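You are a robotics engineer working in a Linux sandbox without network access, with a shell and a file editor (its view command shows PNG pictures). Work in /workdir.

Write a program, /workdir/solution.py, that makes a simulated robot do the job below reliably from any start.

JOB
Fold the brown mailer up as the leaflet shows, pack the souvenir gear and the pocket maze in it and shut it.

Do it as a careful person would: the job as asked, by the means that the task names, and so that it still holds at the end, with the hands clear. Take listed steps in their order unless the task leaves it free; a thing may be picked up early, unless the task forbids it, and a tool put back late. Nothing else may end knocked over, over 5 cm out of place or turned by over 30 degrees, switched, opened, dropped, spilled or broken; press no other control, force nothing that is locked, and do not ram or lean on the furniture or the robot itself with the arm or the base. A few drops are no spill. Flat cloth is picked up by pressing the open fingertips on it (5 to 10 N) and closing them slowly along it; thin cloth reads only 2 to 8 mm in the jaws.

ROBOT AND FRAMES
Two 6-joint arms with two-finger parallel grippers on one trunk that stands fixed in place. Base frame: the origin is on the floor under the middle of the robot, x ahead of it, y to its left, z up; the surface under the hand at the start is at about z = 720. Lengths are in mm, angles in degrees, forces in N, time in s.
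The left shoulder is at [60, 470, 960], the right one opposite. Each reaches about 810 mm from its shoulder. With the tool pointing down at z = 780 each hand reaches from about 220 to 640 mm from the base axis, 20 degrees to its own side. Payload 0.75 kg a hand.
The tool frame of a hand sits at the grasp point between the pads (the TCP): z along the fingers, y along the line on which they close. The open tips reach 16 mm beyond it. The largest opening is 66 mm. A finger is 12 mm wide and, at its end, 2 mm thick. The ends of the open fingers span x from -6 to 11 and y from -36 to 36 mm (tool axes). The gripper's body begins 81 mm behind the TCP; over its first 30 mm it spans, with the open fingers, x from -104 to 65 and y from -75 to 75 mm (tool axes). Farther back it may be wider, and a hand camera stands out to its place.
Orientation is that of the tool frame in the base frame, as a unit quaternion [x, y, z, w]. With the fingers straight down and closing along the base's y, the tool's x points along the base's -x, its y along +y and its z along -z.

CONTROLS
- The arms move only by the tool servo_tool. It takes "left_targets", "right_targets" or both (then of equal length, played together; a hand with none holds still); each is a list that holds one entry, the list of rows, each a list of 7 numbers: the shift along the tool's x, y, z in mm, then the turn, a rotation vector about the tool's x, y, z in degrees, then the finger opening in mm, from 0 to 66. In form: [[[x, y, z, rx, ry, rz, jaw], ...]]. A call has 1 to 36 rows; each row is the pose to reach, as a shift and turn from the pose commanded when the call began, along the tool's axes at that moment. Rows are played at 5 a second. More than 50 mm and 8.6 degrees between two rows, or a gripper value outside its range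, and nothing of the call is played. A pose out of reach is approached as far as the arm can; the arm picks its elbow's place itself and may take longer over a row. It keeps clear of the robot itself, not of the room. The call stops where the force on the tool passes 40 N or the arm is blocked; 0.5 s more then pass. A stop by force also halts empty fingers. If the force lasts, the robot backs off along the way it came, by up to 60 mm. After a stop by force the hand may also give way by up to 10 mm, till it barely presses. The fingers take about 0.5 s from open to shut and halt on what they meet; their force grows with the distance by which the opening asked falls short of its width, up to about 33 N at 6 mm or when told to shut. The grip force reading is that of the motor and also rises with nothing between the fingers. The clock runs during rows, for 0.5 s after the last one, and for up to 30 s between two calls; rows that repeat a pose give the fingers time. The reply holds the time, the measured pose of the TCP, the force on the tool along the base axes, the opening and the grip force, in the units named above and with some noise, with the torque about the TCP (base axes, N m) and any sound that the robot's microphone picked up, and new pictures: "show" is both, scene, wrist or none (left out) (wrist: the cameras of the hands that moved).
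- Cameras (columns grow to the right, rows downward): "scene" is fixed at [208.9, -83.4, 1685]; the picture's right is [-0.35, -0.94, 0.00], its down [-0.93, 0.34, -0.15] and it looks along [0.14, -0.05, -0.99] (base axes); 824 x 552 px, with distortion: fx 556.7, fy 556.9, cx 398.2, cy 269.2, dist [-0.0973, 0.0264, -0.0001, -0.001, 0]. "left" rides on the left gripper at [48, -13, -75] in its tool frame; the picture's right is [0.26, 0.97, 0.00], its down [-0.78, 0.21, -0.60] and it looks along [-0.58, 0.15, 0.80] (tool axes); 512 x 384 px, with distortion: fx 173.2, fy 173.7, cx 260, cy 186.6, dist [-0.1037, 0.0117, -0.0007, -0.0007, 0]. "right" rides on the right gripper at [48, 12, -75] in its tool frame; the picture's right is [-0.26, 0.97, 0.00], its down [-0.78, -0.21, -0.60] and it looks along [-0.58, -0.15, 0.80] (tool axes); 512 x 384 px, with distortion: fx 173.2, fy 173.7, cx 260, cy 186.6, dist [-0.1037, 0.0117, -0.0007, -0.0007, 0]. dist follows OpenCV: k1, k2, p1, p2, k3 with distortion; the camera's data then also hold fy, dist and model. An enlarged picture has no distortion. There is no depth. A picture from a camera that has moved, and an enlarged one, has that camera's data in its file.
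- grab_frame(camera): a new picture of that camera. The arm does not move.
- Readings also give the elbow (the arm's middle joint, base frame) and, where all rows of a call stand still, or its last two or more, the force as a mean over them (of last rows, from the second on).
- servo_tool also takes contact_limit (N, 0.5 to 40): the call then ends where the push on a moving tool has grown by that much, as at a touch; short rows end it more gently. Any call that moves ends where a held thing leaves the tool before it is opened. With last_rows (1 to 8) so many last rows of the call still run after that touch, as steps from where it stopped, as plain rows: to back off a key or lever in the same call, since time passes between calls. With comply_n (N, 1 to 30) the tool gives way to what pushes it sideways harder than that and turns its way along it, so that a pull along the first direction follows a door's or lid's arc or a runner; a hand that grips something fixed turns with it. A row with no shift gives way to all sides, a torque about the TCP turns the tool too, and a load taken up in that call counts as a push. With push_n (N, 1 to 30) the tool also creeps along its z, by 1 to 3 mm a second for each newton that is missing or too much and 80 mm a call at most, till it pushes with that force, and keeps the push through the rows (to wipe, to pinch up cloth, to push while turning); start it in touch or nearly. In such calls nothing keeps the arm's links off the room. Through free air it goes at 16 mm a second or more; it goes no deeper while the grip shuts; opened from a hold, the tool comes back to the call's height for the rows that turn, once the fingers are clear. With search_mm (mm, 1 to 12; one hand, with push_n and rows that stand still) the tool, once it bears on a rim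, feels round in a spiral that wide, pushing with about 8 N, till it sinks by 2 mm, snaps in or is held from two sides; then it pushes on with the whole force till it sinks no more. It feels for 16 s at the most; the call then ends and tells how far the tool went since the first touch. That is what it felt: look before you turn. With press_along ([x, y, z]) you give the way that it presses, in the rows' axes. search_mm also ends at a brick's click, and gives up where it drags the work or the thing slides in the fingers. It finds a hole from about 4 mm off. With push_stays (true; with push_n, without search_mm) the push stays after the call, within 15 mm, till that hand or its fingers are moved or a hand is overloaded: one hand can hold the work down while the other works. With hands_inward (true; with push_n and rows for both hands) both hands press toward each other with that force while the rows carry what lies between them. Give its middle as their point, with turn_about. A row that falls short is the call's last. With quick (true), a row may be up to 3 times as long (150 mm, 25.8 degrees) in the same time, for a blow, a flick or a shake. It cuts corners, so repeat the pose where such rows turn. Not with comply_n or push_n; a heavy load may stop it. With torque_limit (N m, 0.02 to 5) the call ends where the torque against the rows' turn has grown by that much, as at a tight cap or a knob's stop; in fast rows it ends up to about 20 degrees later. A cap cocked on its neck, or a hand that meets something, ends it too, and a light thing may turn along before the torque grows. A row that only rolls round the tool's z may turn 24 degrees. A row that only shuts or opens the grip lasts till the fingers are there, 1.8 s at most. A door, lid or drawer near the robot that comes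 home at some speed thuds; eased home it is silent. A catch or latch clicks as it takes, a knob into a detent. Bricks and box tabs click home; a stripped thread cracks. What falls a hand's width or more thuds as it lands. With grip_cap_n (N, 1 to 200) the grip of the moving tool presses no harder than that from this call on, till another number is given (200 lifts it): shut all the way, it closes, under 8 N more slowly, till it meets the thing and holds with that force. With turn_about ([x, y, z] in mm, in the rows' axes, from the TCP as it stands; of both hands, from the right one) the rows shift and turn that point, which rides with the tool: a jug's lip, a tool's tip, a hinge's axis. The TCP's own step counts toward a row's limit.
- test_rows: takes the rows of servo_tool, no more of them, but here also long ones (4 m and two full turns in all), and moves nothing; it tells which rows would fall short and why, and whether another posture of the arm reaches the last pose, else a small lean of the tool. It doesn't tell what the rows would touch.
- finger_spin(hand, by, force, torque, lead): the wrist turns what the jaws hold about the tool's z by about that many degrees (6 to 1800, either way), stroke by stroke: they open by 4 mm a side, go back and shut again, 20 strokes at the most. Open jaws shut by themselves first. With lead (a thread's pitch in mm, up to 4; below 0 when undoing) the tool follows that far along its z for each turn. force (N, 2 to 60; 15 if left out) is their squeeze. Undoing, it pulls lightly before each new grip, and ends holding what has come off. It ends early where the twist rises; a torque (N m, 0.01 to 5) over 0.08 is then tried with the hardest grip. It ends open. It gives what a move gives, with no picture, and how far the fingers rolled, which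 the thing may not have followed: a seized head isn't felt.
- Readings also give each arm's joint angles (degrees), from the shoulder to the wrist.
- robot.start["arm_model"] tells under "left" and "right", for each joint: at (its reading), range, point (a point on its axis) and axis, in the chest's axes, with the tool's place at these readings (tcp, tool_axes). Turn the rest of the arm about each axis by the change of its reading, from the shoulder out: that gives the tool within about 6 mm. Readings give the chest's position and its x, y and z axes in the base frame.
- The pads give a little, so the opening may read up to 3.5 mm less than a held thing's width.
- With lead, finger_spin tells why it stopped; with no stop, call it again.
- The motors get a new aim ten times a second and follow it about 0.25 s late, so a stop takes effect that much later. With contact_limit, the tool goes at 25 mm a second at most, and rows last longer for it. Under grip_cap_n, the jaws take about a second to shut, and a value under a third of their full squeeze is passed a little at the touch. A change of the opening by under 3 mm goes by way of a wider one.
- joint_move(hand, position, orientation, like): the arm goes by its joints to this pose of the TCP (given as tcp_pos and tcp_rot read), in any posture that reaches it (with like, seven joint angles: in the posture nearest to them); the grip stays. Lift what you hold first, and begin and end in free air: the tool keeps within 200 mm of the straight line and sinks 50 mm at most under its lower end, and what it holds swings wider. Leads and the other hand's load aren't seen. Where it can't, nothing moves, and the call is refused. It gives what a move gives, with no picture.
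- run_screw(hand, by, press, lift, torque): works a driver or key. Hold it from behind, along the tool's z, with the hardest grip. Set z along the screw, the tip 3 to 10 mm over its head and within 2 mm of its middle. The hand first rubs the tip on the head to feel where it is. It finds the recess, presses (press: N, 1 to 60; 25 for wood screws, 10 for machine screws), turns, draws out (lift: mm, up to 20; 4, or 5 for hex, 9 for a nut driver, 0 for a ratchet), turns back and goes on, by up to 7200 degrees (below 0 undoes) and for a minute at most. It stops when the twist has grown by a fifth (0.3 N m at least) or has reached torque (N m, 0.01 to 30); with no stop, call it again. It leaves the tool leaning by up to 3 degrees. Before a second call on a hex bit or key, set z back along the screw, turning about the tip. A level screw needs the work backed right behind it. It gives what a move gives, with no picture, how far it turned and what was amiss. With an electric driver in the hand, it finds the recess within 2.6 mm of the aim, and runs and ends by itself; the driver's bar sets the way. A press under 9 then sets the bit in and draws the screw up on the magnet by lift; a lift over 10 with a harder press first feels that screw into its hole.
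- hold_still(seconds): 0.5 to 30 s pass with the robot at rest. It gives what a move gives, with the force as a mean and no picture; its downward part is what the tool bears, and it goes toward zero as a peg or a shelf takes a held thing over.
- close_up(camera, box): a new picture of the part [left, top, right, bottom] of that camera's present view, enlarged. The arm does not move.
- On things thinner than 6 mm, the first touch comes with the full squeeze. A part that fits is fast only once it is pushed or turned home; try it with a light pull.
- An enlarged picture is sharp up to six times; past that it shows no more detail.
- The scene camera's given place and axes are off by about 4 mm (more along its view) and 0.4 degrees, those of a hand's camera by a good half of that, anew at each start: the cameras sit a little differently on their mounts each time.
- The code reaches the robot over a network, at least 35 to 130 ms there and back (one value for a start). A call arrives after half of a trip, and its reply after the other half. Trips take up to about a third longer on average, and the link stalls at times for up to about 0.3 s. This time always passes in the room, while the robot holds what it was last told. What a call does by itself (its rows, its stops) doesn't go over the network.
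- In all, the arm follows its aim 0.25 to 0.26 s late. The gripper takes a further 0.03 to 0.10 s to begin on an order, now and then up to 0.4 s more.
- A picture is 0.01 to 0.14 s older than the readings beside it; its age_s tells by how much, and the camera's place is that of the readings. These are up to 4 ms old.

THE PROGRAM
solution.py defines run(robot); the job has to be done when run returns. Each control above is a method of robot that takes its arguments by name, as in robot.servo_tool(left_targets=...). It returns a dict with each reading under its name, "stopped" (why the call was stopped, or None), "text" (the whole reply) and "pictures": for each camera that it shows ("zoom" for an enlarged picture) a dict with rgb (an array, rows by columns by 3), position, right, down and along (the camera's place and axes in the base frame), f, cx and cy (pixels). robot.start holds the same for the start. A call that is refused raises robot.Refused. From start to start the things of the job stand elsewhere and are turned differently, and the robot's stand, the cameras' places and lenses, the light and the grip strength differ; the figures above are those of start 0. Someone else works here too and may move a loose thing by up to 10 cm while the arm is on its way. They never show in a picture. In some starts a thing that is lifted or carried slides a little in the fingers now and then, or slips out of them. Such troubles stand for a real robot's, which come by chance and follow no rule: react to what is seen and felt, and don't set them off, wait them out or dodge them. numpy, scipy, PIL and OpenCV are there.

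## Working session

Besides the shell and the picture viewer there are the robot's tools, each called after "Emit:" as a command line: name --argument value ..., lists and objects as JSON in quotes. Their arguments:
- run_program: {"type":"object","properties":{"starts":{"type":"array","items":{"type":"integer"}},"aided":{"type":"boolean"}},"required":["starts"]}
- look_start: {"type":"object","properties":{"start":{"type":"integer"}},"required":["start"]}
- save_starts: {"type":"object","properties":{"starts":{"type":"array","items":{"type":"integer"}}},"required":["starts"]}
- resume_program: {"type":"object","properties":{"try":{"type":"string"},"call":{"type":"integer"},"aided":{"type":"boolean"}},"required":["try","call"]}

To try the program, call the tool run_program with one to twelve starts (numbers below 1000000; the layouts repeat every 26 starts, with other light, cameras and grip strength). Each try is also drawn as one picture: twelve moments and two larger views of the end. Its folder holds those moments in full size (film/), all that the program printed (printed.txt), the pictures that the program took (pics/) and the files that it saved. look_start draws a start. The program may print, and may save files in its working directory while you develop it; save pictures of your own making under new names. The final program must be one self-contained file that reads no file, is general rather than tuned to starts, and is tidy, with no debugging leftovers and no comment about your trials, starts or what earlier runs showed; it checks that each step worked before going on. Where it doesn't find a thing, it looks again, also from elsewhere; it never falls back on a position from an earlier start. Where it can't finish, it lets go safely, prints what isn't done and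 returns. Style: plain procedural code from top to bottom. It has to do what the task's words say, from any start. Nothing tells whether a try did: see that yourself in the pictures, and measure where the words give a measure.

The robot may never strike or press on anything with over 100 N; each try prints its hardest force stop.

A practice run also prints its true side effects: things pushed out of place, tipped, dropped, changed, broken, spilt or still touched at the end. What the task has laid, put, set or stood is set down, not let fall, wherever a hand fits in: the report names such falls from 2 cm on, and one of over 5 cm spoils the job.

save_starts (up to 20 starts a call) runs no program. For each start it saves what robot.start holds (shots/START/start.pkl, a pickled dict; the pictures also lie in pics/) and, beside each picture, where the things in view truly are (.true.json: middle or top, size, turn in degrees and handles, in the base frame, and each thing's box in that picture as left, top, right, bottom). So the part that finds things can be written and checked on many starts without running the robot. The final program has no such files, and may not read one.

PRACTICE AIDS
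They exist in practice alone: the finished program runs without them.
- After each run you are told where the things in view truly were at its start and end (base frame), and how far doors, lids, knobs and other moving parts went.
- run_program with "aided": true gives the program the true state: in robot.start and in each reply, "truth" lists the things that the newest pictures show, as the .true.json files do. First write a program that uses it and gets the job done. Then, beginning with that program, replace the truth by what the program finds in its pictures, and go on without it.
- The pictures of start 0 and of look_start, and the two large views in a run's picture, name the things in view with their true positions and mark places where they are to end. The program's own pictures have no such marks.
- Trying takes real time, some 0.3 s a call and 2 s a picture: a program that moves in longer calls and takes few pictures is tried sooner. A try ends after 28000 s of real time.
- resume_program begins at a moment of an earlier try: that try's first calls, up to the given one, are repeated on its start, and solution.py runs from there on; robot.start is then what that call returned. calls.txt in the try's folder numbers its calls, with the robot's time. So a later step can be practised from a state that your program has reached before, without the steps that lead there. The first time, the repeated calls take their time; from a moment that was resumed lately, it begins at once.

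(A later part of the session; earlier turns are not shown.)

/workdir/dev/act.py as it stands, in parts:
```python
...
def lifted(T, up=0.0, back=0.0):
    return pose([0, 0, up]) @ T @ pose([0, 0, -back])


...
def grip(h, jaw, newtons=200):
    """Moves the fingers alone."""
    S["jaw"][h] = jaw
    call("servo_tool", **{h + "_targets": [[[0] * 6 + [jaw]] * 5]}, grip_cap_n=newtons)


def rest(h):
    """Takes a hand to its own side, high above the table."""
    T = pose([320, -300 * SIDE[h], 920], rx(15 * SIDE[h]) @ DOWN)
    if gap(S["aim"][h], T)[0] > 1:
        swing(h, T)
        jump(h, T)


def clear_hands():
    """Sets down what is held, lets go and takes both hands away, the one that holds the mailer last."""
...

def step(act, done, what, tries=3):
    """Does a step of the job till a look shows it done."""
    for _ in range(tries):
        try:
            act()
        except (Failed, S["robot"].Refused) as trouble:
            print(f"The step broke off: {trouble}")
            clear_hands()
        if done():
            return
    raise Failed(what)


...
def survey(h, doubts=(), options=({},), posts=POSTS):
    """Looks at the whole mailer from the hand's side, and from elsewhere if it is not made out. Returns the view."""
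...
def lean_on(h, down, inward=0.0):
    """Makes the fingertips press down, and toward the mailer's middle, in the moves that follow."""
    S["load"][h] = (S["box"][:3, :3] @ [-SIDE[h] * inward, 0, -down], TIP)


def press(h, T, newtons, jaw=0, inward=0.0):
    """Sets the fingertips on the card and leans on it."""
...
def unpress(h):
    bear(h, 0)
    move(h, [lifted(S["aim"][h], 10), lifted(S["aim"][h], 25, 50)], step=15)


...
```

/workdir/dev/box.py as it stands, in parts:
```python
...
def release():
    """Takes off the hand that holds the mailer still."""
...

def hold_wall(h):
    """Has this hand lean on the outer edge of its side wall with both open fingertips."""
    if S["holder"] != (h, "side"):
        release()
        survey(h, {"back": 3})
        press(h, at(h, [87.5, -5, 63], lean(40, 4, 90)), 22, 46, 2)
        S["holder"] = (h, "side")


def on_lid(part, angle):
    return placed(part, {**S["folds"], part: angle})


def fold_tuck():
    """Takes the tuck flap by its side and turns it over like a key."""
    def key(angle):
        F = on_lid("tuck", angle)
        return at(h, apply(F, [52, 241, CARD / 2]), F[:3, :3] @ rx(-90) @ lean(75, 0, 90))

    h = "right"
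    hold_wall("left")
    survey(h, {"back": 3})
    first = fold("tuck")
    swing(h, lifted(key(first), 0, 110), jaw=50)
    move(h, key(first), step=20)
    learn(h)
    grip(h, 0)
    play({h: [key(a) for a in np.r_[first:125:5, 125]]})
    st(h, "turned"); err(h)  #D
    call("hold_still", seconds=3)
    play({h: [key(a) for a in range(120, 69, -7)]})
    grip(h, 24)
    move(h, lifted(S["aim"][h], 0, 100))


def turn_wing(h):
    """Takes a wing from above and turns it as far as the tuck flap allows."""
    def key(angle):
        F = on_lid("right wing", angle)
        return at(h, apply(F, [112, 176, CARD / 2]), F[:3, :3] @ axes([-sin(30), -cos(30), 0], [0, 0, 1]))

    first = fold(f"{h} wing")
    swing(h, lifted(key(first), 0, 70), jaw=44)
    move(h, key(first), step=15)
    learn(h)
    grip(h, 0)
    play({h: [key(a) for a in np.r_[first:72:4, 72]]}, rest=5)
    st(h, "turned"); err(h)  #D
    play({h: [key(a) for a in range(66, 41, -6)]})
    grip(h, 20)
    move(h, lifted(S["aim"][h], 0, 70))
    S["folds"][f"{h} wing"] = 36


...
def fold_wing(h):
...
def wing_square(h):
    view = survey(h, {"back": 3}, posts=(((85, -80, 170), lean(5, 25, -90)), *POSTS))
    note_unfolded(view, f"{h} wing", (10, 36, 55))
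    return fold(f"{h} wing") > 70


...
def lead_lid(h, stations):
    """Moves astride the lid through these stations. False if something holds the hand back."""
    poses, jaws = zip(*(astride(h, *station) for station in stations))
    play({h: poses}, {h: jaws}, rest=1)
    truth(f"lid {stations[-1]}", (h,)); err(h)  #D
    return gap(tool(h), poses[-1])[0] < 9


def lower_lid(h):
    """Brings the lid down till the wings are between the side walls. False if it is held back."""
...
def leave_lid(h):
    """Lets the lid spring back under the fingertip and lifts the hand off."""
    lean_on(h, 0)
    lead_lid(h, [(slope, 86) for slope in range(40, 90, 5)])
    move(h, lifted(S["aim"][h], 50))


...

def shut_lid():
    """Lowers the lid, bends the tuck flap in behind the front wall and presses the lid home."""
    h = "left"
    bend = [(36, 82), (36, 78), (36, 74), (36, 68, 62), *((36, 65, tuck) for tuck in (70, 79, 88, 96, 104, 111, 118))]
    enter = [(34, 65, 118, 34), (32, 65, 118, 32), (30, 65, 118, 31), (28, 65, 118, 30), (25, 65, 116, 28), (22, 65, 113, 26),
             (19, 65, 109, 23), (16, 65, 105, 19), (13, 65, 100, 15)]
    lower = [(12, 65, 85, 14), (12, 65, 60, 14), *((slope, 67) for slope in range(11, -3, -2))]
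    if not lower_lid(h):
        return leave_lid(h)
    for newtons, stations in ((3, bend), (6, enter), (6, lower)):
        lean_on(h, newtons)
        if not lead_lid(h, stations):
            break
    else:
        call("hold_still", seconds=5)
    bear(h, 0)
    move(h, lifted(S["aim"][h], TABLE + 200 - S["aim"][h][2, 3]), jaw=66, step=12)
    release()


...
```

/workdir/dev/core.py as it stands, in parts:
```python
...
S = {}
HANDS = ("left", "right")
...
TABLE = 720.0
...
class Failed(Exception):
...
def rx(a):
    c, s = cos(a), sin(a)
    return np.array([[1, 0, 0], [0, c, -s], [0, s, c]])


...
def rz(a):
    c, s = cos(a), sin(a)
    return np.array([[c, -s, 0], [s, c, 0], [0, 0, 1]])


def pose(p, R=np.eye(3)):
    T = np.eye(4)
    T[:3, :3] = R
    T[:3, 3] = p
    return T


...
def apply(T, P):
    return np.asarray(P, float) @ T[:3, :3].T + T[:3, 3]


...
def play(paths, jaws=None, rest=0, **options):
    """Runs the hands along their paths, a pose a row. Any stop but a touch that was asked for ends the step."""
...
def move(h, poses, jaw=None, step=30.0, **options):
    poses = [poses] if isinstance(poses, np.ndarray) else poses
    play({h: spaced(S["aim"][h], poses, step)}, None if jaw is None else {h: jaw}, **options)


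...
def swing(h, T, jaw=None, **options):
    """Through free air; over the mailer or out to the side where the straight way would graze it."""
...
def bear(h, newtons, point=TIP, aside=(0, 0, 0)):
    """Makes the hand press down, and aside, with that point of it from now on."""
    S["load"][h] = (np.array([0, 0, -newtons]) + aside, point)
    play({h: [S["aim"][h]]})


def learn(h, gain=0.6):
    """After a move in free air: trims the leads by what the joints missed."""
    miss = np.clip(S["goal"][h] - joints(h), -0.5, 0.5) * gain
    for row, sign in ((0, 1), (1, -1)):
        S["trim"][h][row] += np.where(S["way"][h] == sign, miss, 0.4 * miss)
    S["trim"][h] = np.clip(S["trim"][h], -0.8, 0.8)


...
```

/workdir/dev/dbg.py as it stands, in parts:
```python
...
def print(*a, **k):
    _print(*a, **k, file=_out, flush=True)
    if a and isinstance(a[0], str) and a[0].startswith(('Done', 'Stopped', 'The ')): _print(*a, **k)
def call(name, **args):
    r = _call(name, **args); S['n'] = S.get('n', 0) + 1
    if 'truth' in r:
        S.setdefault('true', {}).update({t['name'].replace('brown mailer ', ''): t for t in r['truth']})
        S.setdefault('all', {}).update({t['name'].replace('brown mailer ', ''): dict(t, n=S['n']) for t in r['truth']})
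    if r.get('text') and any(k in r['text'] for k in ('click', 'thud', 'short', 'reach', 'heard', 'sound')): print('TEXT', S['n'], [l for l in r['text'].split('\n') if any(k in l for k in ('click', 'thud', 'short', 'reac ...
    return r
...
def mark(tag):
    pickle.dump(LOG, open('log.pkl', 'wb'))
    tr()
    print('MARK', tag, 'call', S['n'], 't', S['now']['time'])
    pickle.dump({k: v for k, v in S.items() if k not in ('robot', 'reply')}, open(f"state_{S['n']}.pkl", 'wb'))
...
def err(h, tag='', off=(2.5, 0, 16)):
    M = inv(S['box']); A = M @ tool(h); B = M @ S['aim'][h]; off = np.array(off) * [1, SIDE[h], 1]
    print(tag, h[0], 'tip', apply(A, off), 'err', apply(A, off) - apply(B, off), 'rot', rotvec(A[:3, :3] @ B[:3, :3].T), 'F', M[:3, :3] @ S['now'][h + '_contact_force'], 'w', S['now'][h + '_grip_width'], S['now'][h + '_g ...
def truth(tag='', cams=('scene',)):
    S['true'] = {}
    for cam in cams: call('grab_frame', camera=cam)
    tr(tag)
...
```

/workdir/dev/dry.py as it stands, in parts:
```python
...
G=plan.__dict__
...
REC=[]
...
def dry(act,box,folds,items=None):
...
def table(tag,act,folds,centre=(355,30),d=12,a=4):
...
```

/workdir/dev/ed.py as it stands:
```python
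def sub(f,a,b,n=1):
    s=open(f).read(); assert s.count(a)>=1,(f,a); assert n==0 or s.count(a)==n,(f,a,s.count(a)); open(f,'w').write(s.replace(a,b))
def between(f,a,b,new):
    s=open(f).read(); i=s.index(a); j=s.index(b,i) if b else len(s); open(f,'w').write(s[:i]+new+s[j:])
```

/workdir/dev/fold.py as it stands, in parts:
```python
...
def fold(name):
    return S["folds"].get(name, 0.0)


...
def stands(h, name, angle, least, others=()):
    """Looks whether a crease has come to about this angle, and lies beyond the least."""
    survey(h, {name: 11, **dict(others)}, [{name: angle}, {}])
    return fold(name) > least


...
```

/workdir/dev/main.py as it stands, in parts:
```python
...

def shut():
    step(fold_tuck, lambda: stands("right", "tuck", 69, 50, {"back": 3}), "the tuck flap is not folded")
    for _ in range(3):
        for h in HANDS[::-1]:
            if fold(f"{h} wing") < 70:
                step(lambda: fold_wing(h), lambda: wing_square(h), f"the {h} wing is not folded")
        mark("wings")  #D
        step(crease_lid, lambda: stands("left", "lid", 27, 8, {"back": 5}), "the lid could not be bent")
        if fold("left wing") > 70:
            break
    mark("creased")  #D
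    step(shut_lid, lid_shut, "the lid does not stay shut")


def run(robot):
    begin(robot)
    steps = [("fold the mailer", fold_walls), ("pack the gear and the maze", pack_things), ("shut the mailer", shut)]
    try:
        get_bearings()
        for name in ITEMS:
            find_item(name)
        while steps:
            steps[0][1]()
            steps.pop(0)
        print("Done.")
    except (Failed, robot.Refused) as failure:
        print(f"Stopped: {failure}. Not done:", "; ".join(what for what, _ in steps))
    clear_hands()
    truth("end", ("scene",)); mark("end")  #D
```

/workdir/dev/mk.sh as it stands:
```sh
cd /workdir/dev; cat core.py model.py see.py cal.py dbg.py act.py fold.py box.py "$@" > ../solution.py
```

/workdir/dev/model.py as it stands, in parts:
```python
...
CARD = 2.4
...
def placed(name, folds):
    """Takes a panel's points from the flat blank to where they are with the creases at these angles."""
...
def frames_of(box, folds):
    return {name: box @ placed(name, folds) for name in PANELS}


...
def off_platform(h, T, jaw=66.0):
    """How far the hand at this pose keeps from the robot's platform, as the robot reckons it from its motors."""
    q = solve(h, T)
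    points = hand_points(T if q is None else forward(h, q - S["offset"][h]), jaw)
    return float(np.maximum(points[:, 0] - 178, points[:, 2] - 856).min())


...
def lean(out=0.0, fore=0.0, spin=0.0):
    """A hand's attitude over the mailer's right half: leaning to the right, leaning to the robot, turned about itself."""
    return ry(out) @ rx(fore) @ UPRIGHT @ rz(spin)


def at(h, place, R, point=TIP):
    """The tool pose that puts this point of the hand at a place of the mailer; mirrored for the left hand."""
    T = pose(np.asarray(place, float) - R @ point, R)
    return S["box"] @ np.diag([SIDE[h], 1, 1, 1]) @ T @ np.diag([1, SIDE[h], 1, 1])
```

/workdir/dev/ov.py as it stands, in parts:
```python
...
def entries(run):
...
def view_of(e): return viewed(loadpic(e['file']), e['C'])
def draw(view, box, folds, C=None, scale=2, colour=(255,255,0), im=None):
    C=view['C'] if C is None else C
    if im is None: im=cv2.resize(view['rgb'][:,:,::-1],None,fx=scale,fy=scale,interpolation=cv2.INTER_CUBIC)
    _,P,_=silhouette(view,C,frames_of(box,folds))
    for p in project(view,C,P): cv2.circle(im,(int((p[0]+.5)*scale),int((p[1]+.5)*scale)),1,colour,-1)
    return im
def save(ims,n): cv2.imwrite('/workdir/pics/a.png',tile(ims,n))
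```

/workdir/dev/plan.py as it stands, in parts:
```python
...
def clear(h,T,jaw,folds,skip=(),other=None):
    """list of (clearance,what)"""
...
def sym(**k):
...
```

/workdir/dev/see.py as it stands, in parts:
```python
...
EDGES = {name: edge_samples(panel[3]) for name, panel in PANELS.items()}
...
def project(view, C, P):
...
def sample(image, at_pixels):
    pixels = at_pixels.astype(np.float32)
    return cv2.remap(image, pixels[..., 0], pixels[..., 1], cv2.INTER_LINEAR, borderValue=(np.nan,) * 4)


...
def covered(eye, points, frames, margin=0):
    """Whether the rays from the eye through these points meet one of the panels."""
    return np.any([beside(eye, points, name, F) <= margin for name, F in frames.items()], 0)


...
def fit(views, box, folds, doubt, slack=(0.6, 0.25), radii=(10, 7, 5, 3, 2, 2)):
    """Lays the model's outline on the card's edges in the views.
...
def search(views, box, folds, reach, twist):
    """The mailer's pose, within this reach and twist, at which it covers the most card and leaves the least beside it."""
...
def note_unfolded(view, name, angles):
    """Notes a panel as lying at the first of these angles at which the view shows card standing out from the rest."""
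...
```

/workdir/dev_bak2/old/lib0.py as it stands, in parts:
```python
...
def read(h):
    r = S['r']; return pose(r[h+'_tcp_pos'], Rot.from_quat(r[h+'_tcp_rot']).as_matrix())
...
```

```bash
cd /workdir/dev; python - <<'E'
from ed import *
between('box.py','def on_lid(','def turn_wing','''def on_lid(part, angle):
    return placed(part, {**S["folds"], part: angle})


def fold_tuck():
    """Takes the tuck flap by its side and turns it over like a key; a lid that hangs forward is bent back on the way."""
    def keys(*stations):
        frames = [placed("tuck", dict(zip(("back", "lid", "tuck"), angles))) for a, b in zip(stations, stations[1:])
                  for angles in np.linspace(a, b, int(np.abs(np.subtract(a, b)).max() / 5) + 2)]
        return [at(h, apply(F, [52, 241, CARD / 2]), F[:3, :3] @ rx(-90) @ lean(75, 0, 90)) for F in frames]

    h = "right"
    hold_wall("left")
    survey(h, {"back": 3})
    back, lid = fold("back"), fold("lid")
    if lid > 8:
        back, lid = 83, 0.2 * lid
    way = keys((fold("back"), fold("lid"), fold("tuck")), (back, -20 if lid else 0, 70), (back, 0, 125))
    swing(h, lifted(way[0], 0, 110), jaw=50)
    move(h, way[0], step=20)
    learn(h)
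    grip(h, 0)
    play({h: way})
    truth("turned", (h,)); err(h)  #D
    call("hold_still", seconds=3)
    play({h: keys((back, 0, 120), (back, lid, 71))})
    grip(h, 24)
    move(h, lifted(S["aim"][h], 0, 100))
    S["folds"].update(back=back, lid=lid)


''')
between('box.py','def shut_lid',None,'''def tuck_in():
    """Lowers the lid, bends the tuck flap in behind the front wall and presses the lid home."""
    h = "left"
    bend = [(36, 82), (36, 78), (36, 74), (36, 68, 62), *((36, 65, tuck) for tuck in (70, 79, 88, 96, 104, 111, 118))]
    enter = [(34, 65, 118, 34), (32, 65, 118, 32), (30, 65, 118, 31), (28, 65, 118, 30), (25, 65, 116, 28), (22, 65, 113, 26),
             (19, 65, 109, 23), (16, 65, 105, 19), (13, 65, 100, 15)]
    lower = [(12, 65, 85, 14), (12, 65, 60, 14), *((slope, 67) for slope in range(11, -3, -2))]
    if not lower_lid(h):
        leave_lid(h)
        return
    for newtons, stations in ((3, bend), (6, enter), (6, lower)):
        lean_on(h, newtons)
        if not lead_lid(h, stations):
            break
    call("hold_still", seconds=5)
    bear(h, 0)
    move(h, lifted(S["aim"][h], TABLE + 200 - S["aim"][h][2, 3]), jaw=66, step=12)


def press_lid():
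    press("left", at("left", [15, -20, 61], lean(8, 0, -90)), 12)
    call("hold_still", seconds=8)
    unpress("left")


def lid_angle():
    """Looks from the side how far the lid is down, with no hand on the box."""
    release()
    rest("right")
    survey("left", {"lid": 6}, [{"back": 91, "lid": lid, "tuck": tuck} for lid, tuck in ((91, 88), (54, 54), (25, 69))])
    return fold("lid")
''')
between('act.py','def step(','POSTS','''def attempt(act):
    try:
        act()
    except (Failed, S["robot"].Refused) as trouble:
        print(f"The step broke off: {trouble}")
        clear_hands()


def step(act, done, what, tries=3):
    """Does a step of the job till a look shows it done."""
    for _ in range(tries):
        attempt(act)
        if done():
            return
    raise Failed(what)


''')
between('main.py','def shut(','def run(','''def shut():
    for _ in range(3):
        step(fold_tuck, lambda: stands("right", "tuck", 69, 50, {"back": 3, "lid": 0.1 + fold("lid")}), "the tuck flap is not folded")
        for h in HANDS[::-1]:
            if fold(f"{h} wing") < 70:
                step(lambda: fold_wing(h), lambda: wing_square(h), f"the {h} wing is not folded")
        mark("wings")  #D
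        step(crease_lid, lambda: stands("left", "lid", 27, 8, {"back": 5}), "the lid could not be bent")
        mark("creased")  #D
        if fold("left wing") < 70:
            continue
        attempt(tuck_in)
        if 66 < lid_angle() < 87:
            step(press_lid, lambda: lid_angle() >= 87, "the lid does not stay down")
        if fold("lid") >= 87:
            return
    raise Failed("the lid does not stay shut")


''')
E
cat > p14.py <<'E'
from dry import *
S['offset']={h:np.zeros(6) for h in HANDS}
G['truth']=nop; G['grip']=nop
closed=sym(outer=89.5,top=83,inner=96,front_ear=89.5,back_ear=89.5,front=88,back=83)
def run(tag,act,folds,centre,hand=None,skip=(),holder=None):
    S['holder']=holder
    table(tag,lambda:(S.update(holder=holder),act()),folds,centre,6,4)
    S['holder']=holder; dry(act,pose([*centre,720],rz(-90)),folds)
    print('    platform',{h:round(min(off_platform(h,T,j) for k,T,j in REC if k==h)) for h in {r[0] for r in REC}})
for c in ((338,42),(325,50)):
    f={**closed,**sym(wing=90),'tuck':69}
    run('tuck',G['fold_tuck'],closed,c)
    run('tuck 20',G['fold_tuck'],{**f,'back':91,'lid':20},c)
    run('tuck 54',G['fold_tuck'],{**f,'back':91,'lid':54,'tuck':52},c)
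    run('press',G['press_lid'],{**f,'back':91,'lid':80},c)
    for h in HANDS:
      for lid in (4,10):
        run('wing %d '%lid+h,lambda:G['fold_wing'](h),{**f,**sym(wing=60),'lid':lid},c)
E
python p14.py
```

```text
tuck         l:25 q5-@24 r:21 q2+@91  ||  l:21 q5-@25 -6 -6 4 r:14 q4+@85 -6 6 -4
    platform {'left': 65, 'right': 91}
detour right [7, 25] 25
detour right [-2, -2] -2
detour right [5, 25] 25
detour right [7, 25] 25
detour right [4, 10] 10
detour right [9, 25] 25
detour right [5, 10] 10
detour right [10, 25] 25
tuck 20      l:25 q5-@24 r:14 q4+@65  ||  l:21 q5-@25 -6 -6 4 r:5 q4+@61 -6 6 -4
detour right [7, 25] 25
    platform {'left': 65, 'right': 30}
detour right [-24, -19] -19
detour right [-15, -7] -7
detour right [-17, -7] -7
detour right [-10, 3, 3, 5] 5
detour right [-10, 4, 3, 5] 5
tuck 54      l:25 q5-@24 r:7 q4+@83  ||  l:21 q5-@25 -6 -6 4 r:-2 q4+@74 -6 6 -4
detour right [-24, -19] -19
    platform {'left': 65, 'right': -17}
press        l:33 q2+@22  ||  l:32 q2+@23 6 -6 -4
    platform {'left': 65}
wing 4 left  l:24 q6-@59 r:19 q5-@23  ||  l:19 q6-@66 -6 -6 4 r:15 q5-@24 -6 6 -4
    platform {'left': 96, 'right': 68}
wing 10 left l:15 q6-@61 r:19 q5-@23  ||  l:10 q6-@65 -6 -6 4 r:15 q5-@24 -6 6 -4
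    platform {'left': 90, 'right': 68}
wing 4 right l:25 q5-@24 r:28 q2+@85  ||  l:21 q5-@25 -6 -6 4 r:23 q6-@60 -6 -6 -4
    platform {'left': 65, 'right': 93}
detour left [11, 12] 12
wing 10 right l:25 q5-@24 r:19 q6-@67  ||  l:21 q5-@25 -6 -6 4 r:14 q6-@60 -6 -6 -4
    platform {'left': 65, 'right': 87}
tuck         l:25 q5-@23 r:20 q4+@85  ||  l:21 q5-@25 -6 -6 4 r:11 q4+@88 -6 6 -4
    platform {'left': 56, 'right': 80}
detour right [6, 15] 15
detour right [4, 25] 25
detour right [6, 25] 25
detour right [6, 25] 25
detour right [8, 25] 25
tuck 20      l:25 q5-@23 r:12 q4+@67  ||  l:21 q5-@25 -6 -6 4 r:3 q4+@63 -6 6 -4
detour right [6, 15] 15
    platform {'left': 56, 'right': 17}
detour right [-33, -32] -32
detour right [-25, -20] -20
detour right [-25, -20] -20
detour right [-17, -8] -8
detour right [-16, -8] -8
tuck 54      l:25 q5-@23 r:5 q4+@83  ||  l:21 q5-@25 -6 -6 4 r:-5 q4+@76 -6 6 -4
detour right [-33, -32] -32
    platform {'left': 56, 'right': -30}
press        l:35 q2+@22  ||  l:34 q2+@23 6 -6 -4
    platform {'left': 52}
wing 4 left  l:21 q6-@64 r:18 q5-@22  ||  l:17 q6-@62 -6 -6 4 r:14 q5-@24 -6 -6 -4
    platform {'left': 92, 'right': 56}
wing 10 left l:12 q6-@65 r:18 q5-@22  ||  l:8 q6-@63 -6 -6 4 r:14 q5-@24 -6 -6 -4
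    platform {'left': 85, 'right': 56}
wing 4 right l:25 q5-@23 r:27 q6-@64  ||  l:21 q5-@25 -6 -6 4 r:22 q6-@59 -6 -6 -4
    platform {'left': 56, 'right': 88}
detour left [10, 12] 12
detour left [10, 12] 12
detour left [11, 12] 12
detour left [10, 12] 12
wing 10 right l:25 q5-@23 r:18 q6-@63  ||  l:21 q5-@26 -6 -6 4 r:12 q6-@65 -6 -6 -4
    platform {'left': 56, 'right': 83}
```

```bash
cd /workdir/dev; cat > p15.py <<'E'
from plan import *
import itertools
S['offset']={h:np.zeros(6) for h in HANDS}
closed=sym(outer=89.5,top=83,inner=96,front_ear=89.5,back_ear=89.5,front=88,wing=90)
def ev(h,out,spin,r,show=False):
    w={}
    for c in ((338,42),(328,48)):
        S['box']=pose([*c,720],rz(-90))
        for back,lid,tuck,jaw,off in ((91,54,52,28,60),(91,54,52,28,0),(91,20,69,28,60),(91,20,69,28,0),(87,25,60,3,0),(83,0,66,3,0),(83,-20,69,3,0),(83,5,69,22,0),(83,5,69,22,60)):
            f={**closed,'back':back,'lid':lid,'tuck':tuck}; F=placed('tuck',f)
            T=at(h,apply(F,[54,213+r,CARD/2]),F[:3,:3]@rx(-90)@lean(out,0,spin))@pose([0,0,-off])
            o,q=clear(h,T,jaw,f)
            for d,n in o:
                if n.endswith('tuck') and n.startswith(('tip','finger')): continue
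                d+=6*('platform' in n)
                if d<w.get(n,(99,))[0]: w[n]=(d,lid)
    if show: print(h,out,spin,r,[(n,round(d),a) for n,(d,a) in sorted(w.items(),key=lambda x:x[1][0])[:5]])
    return min(d for d,a in w.values())
R=sorted(((ev(*x),x) for x in itertools.product(HANDS,(60,70,80,90,100),(90,-90),(30,38))),reverse=True)
for _,x in R[:8]: ev(*x,1)
E
python p15.py
```

```text
right 80 90 38 [('cam-platform', 2, 54), ('finger-right wing', 5, 20), ('q4', 9, 54), ('finger-front', 18, 54), ('finger-right outer', 18, 54)]
left 80 90 38 [('cam-platform', 2, 54), ('finger-left wing', 5, 20), ('q5max', 17, 54), ('finger-front', 18, 54), ('finger-left outer', 18, 54)]
right 90 90 38 [('finger-right wing', 2, 20), ('finger-right top', 18, 54), ('finger-front', 18, 54), ('finger-right outer', 18, 54), ('finger-right front ear', 20, 54)]
left 90 90 38 [('finger-left wing', 2, 20), ('finger-left top', 18, 54), ('finger-front', 18, 54), ('finger-left outer', 18, 54), ('finger-left front ear', 20, 54)]
right 100 90 38 [('finger-right wing', 0, 20), ('finger-lid', 16, 25), ('finger-right top', 18, 54), ('finger-right outer', 18, 54), ('finger-front', 18, 54)]
right 100 90 30 [('finger-right wing', 0, 20), ('finger-lid', 10, -20), ('finger-right top', 18, 54), ('finger-right outer', 19, 54), ('finger-front', 19, 54)]
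right 90 90 30 [('finger-right wing', 0, 20), ('finger-lid', 15, 0), ('finger-front', 18, 54), ('finger-right top', 18, 54), ('finger-right outer', 18, 54)]
right 80 90 30 [('finger-right wing', 0, 20), ('cam-platform', 10, 54), ('q4', 10, 54), ('finger-front', 17, 54), ('finger-right top', 17, 54)]
```

```bash
cd /workdir/dev; python - <<'E'
from ed import *
between('box.py','def fold_tuck(','def turn_wing','''def lead_tuck(far, last, reach, tilt, jaw):
    """Takes the tuck flap by its side and leads the back wall, the lid and the flap to the far angles, then to the last."""
    def keys(first, second):
        steps = np.linspace(first, second, int(np.abs(np.subtract(first, second)).max() / 5) + 2)
        frames = [placed("tuck", dict(zip(parts, angles))) for angles in steps]
        return [at(h, apply(F, [52, 213 + reach, CARD / 2]), F[:3, :3] @ rx(-90) @ lean(tilt, 0, 90)) for F in frames]

    h, parts = "right", ("back", "lid", "tuck")
    way = keys([fold(part) for part in parts], far)
    swing(h, lifted(way[0], 0, 90), jaw=jaw)
    move(h, lifted(way[0], 0, 40))
    learn(h)
    move(h, way[0], step=15)
    grip(h, 0)
    play({h: way})
    truth("turned", (h,)); err(h)  #D
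    call("hold_still", seconds=3)
    play({h: keys(far, last)})
    grip(h, 24)
    move(h, lifted(S["aim"][h], 0, 100))


def fold_tuck():
    hold_wall("left")
    survey("right", {"back": 3})
    lead_tuck((fold("back"), 0, 125), (fold("back"), 0, 71), 28, 75, 50)


def open_lid():
    """Bends a lid that has sprung up back to upright, for a new attempt."""
    hold_wall("left")
    survey("right", {"back": 3, "lid": 4, "tuck": 8})
    lead_tuck((83, -20, 70), (83, 0.2 * fold("lid"), 62), 41, 87, 24)


def lid_open():
    survey("right", {"back": 4, "lid": 8, "tuck": 8}, [{"back": 84, "lid": 8, "tuck": 62}, {}])
    return fold("lid") < 20


''')
between('main.py','def shut(','def run(','''def shut():
    step(fold_tuck, lambda: stands("right", "tuck", 69, 50, {"back": 3}), "the tuck flap is not folded")
    for again in range(3):
        if again:
            step(open_lid, lid_open, "the lid could not be opened for a new attempt")
        for h in HANDS[::-1]:
            if fold(f"{h} wing") < 70:
                step(lambda: fold_wing(h), lambda: wing_square(h), f"the {h} wing is not folded")
        mark("wings")  #D
        step(crease_lid, lambda: stands("left", "lid", 27, 8, {"back": 5}), "the lid could not be bent")
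        mark("creased")  #D
        if fold("left wing") > 70:
            attempt(tuck_in)
            if 66 < lid_angle() < 87:
                step(press_lid, lambda: lid_angle() >= 87, "the lid does not stay down")
            if fold("lid") >= 87:
                return
    raise Failed("the lid does not stay shut")


''')
E
sed -i "s/run('tuck 20',G\['fold_tuck'\]/run('tuck 20',G['open_lid']/; s/run('tuck 54',G\['fold_tuck'\]/run('tuck 54',G['open_lid']/; /for h in HANDS:/,\$d" p14.py; python p14.py | grep -v detour
cat > lint.py <<'E'
import ast,sys,builtins,symtable
src=open(sys.argv[1] if len(sys.argv)>1 else '/workdir/solution.py').read()
top=symtable.symtable(src,'s','exec'); defined={s.get_name() for s in top.get_symbols() if s.is_assigned() or s.is_imported() or s.is_namespace()}
used=set(s.get_name() for s in top.get_symbols() if s.is_referenced())
def walk(t):
    for c in t.get_children():
        for s in c.get_symbols():
            if s.is_global() and s.is_referenced():
                used.add(s.get_name())
                if s.get_name() not in defined and not hasattr(builtins,s.get_name()): print('undefined',s.get_name(),'in',c.get_name())
            if s.is_local() and not s.is_referenced() and s.get_name() not in ('_','.0') and not any(s.get_name() in k.get_identifiers() for k in c.get_children()): print('unused local',s.get_name(),'in',c.get_name())
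        walk(c)
walk(top); print('unused',sorted(defined-used))
print('long lines',[i+1 for i,l in enumerate(src.split('\n')) if len(l)>140], 'lines',src.count('\n'))
E
sh mk.sh main.py; python lint.py
```

```text
tuck         l:25 q5-@24 r:21 q2+@88  ||  l:21 q5-@25 -6 -6 4 r:14 q4+@82 -6 6 -4
    platform {'left': 65, 'right': 92}
tuck 20      l:25 q5-@24 r:26 q2+@72  ||  l:21 q5-@25 -6 -6 4 r:23 q4+@60 -6 6 -4
    platform {'left': 65, 'right': 45}
tuck 54      l:25 q5-@24 r:21 q2+@66  ||  l:21 q5-@25 -6 -6 4 r:16 q4+@69 -6 6 -4
    platform {'left': 65, 'right': 13}
press        l:33 q2+@22  ||  l:32 q2+@23 6 -6 -4
    platform {'left': 65}
tuck         l:25 q5-@23 r:20 q4+@82  ||  l:21 q5-@25 -6 -6 4 r:11 q4+@86 -6 6 -4
    platform {'left': 56, 'right': 80}
tuck 20      l:25 q5-@23 r:27 q2+@72  ||  l:21 q5-@25 -6 -6 4 r:21 q4+@63 -6 6 -4
    platform {'left': 56, 'right': 45}
tuck 54      l:25 q5-@23 r:21 q2+@65  ||  l:21 q5-@25 -6 -6 4 r:13 q4+@68 -6 6 -4
    platform {'left': 56, 'right': 0}
press        l:35 q2+@22  ||  l:34 q2+@23 6 -6 -4
    platform {'left': 52}
unused local i in play
unused local h in arc
unused local out in swing
unused local up in swing
unused local box in frames_of
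unused local folds in frames_of
unused local hand in edge_samples
unused local way in edge_samples
unused local eye in covered
unused local points in covered
unused local margin in covered
unused local normal in fit
unused local here in fit
unused local frames in pixels
unused local rim in note_unfolded
unused local column in spot
unused local row in spot
unused local u in drag
unused local v in drag
unused local R in drag
unused local place in attitudes
unused local A in carry
unused local boxes in park
unused local parts in side_closed
unused ['distance_map', 'edge_samples', 'os', 'restore', 'run']
long lines [586, 646, 793, 800, 812, 819, 823, 826, 1416] lines 1771
```

```bash
cd /workdir/dev; python - <<'E'
from ed import *
sub('box.py','62), 41, 87, 24)','62), 41, 84 + fold("lid") / 6, 24)')
E
cat > t21.py <<'E'
from ov import *
for run in ('064_start2','064_start4','064_start16','064_start9','064_start21','063_start0'):
  try: L=entries(run)
  except Exception as x: print(run,x); continue
  for i,e in enumerate(L):
    if e['by'][:3]==['observe','survey','shut_lid'] and (i==len(L)-1 or L[i+1]['by'][2]!='shut_lid' ) and L[i-1]['by'][2]=='shut_lid':
      v=view_of(e); out=[]
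      base={**e['folds'],**{f'{h} {k}':a for h in HANDS for k,a in (('outer',89.5),('top',83),('inner',96),('front ear',89.5),('back ear',89.5))}}
      for lid,tuck in ((91,88),(54,54),(25,69)):
        f={**base,'back':91,'lid':lid,'tuck':tuck}
        b=e['box']
        r=fit([v],b,f,{'place':8,'turn':3,'lid':6})
        r2=fit([v],search([v],b,f,120,34),f,{'place':8,'turn':3,'lid':6})
        out.append('%d:%.2f(%.0f)/%.2f(%.0f)'%(lid,r[3],r[1]['lid'],r2[3],r2[1]['lid']))
      nxt=L[i+1]['truth'] if i+1<len(L) else {}
      print(run,e['n'],' '.join(out),'true',e['truth'].get('lid',{}).get('now'),e['file'][-22:])
E
python t21.py
```

```text
064_start2 577 91:0.16(91)/0.84(86) 54:0.25(60)/0.67(44) 25:0.43(20)/0.89(19) true 18.0 art2/pics/635_left.png
064_start2 607 91:0.97(86)/0.99(85) 54:0.74(85)/0.73(85) 25:0.50(27)/0.48(27) true 91.3 art2/pics/665_left.png
064_start4 596 91:0.24(81)/0.86(92) 54:0.11(54)/0.59(29) 25:0.25(16)/0.83(13) true 13.1 art4/pics/653_left.png
064_start4 628 91:0.83(85)/0.84(85) 54:0.51(53)/0.51(52) 25:0.86(23)/0.86(23) true 24.4 art4/pics/686_left.png
064_start16 603 91:0.71(91)/0.72(91) 54:0.96(54)/0.97(54) 25:0.41(19)/0.41(24) true 53.4 rt16/pics/658_left.png
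064_start16 635 91:0.76(91)/0.73(91) 54:0.99(55)/0.98(55) 25:0.53(31)/0.55(31) true 54.4 rt16/pics/690_left.png
064_start16 667 91:0.71(90)/0.74(90) 54:0.98(54)/0.96(54) 25:0.55(32)/0.40(33) true 54.9 rt16/pics/723_left.png
064_start9 600 91:0.98(85)/0.97(85) 54:0.73(86)/0.73(85) 25:0.58(21)/0.57(21) true 91.2 art9/pics/658_left.png
064_start21 613 91:0.24(92)/0.62(83) 54:0.50(54)/0.84(55) 25:0.17(43)/0.17(27) true 52.3 rt21/pics/669_left.png
064_start21 644 91:0.98(87)/0.97(87) 54:0.78(85)/0.79(85) 25:0.58(22)/0.57(22) true 91.2 rt21/pics/701_left.png
```

```bash
cd /workdir/dev; cat > t22.py <<'E'
from ov import *
import builtins
ims=[]
for run,ns in (('064_start2',(577,607)),('064_start4',(596,628)),('064_start16',(603,)),('064_start9',(600,)),('064_start21',(613,))):
  L=entries(run)
  for e in L:
    if e['n'] in ns:
      v=view_of(e)
      base={**e['folds'],**{f'{h} {k}':a for h in HANDS for k,a in (('outer',89.5),('top',83),('inner',96),('front ear',89.5),('back ear',89.5))}}
      f={**base,'back':91,'lid':90,'tuck':88}
      r=fit([v],search([v],e['box'],f,120,34),f,{'place':8,'turn':3})
      S['box'],S['folds']=r[0],f; out=[]
      rim=EDGES['lid'][:,0]; inside=np.vstack([rim*k+rim.mean(0)*(1-k) for k in (0.3,0.55,0.8)])
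      for a in (10,25,40,54,65,75):
        P=apply(S['box']@placed('lid',{**f,'lid':a}),inside); c=sample(v['card'],project(v,v['C'],P[None]))[0]
        c=c[np.isfinite(c)&~covered(v['C'][:3,3],P,frames_of(S['box'],f),7)]
        out.append('%d:%d/%.2f'%(a,len(c),c.mean() if len(c) else -1))
      print(run,e['n'],'%.2f'%r[3],r[0][:2,3],e['truth']['brown mailer']['centre'],e['truth']['lid']['now'],' '.join(out))
      ims.append(draw(v,r[0],f,scale=1))
save(ims[:6],3)
E
python t22.py
```

```text
064_start2 577 0.85 [310.88  50.86] [309.0, 48.0, 721.0] 18.0 10:186/0.40 25:166/0.99 40:123/0.91 54:64/0.79 65:29/0.54 75:5/0.19
064_start2 607 0.97 [308.79  51.35] [308.0, 50.0, 721.0] 91.3 10:340/0.22 25:177/0.31 40:132/0.32 54:69/0.24 65:33/0.17 75:6/0.22
064_start4 596 0.85 [287.15  52.72] [286.0, 52.0, 721.0] 13.1 10:169/0.96 25:147/0.99 40:105/0.95 54:77/0.72 65:47/0.57 75:3/0.35
064_start4 628 0.81 [282.45  55.75] [285.0, 54.0, 721.0] 24.4 10:282/0.22 25:166/0.99 40:123/0.98 54:64/0.90 65:29/0.73 75:5/0.45
064_start16 603 0.71 [338.9   50.89] [336.0, 47.0, 721.0] 53.4 10:281/0.28 25:175/0.44 40:130/0.71 54:67/1.00 65:33/1.00 75:6/1.00
064_start9 600 0.97 [343.28  42.65] [338.0, 44.0, 721.0] 91.2 10:295/0.28 25:176/0.27 40:132/0.18 54:69/0.20 65:33/0.19 75:6/0.22
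064_start21 613 0.62 [319.6   52.57] [322.0, 53.0, 721.0] 52.3 10:188/0.25 25:168/0.46 40:126/0.82 54:66/1.00 65:31/1.00 75:6/1.00
```

View /workdir/pics/a.png

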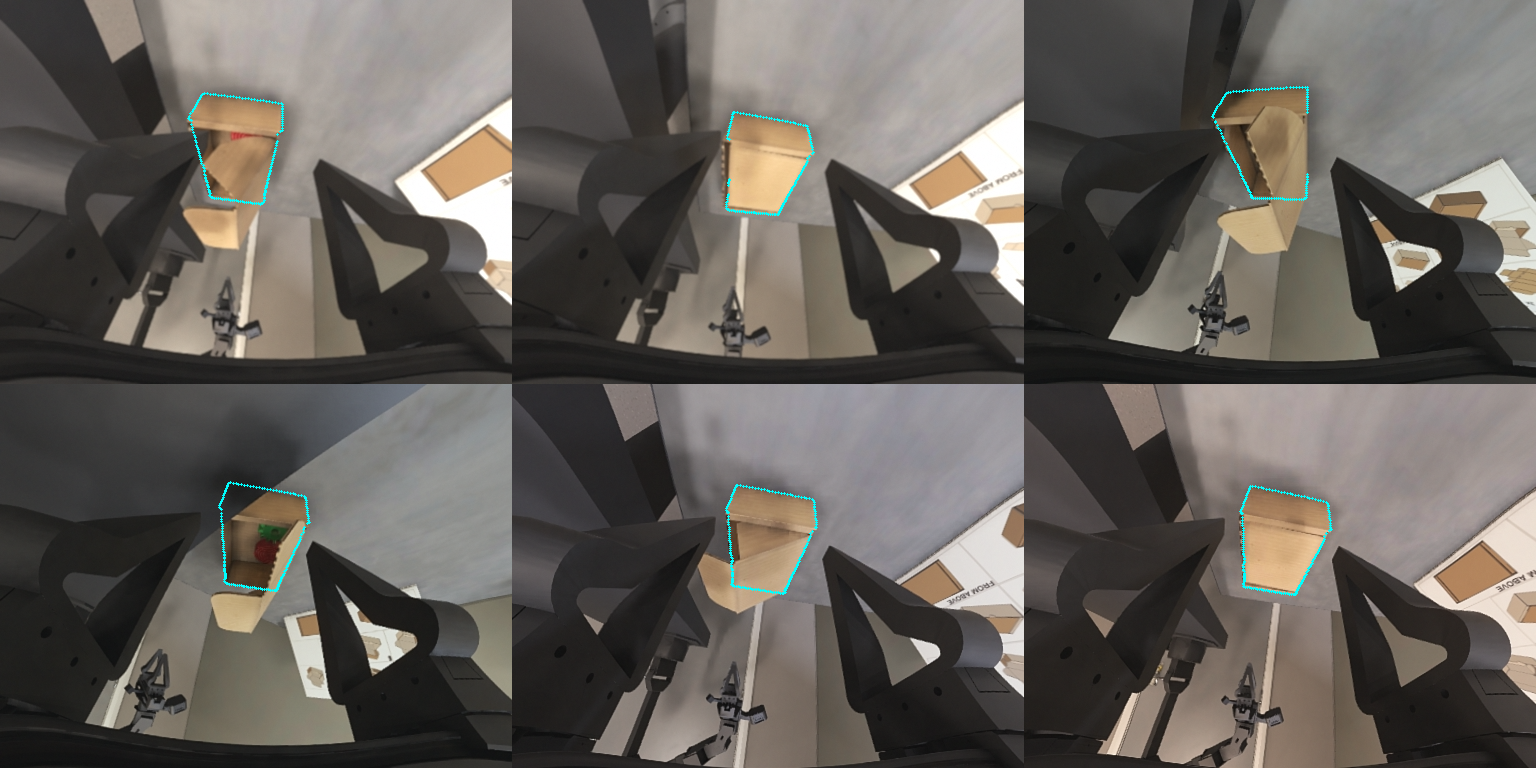

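```bash
cd /workdir/dev; python - <<'E'
from ed import *
between('box.py','def lid_angle(',None,'''def lid_angle():
    """Looks from the side how far the lid is down, with no hand on the box."""
    release()
    rest("right")
    view = survey("left", {"lid": 4}, [{"back": 91, "lid": lid, "tuck": 88} for lid in (90, 75)] + SPRUNG)
    if fold("lid") > 66:
        note_unfolded(view, "lid", (25, 54))
    return fold("lid")
''')
sub('box.py','''survey("right", {"back": 3, "lid": 4, "tuck": 8})''','''survey("right", {"back": 3, "lid": 8, "tuck": 8}, SPRUNG)''')
sub('box.py','''def hold_wall(h):''','''SPRUNG = [{"back": 91, "lid": 54, "tuck": 54}, {"back": 91, "lid": 22, "tuck": 69}]


def hold_wall(h):''')
sub('main.py','87','81',3)
E
sh mk.sh main.py; python lint.py | grep -v "unused local"
```

```text
unused ['distance_map', 'edge_samples', 'os', 'restore', 'run']
long lines [586, 646, 793, 800, 812, 819, 823, 826, 1416] lines 1776
```

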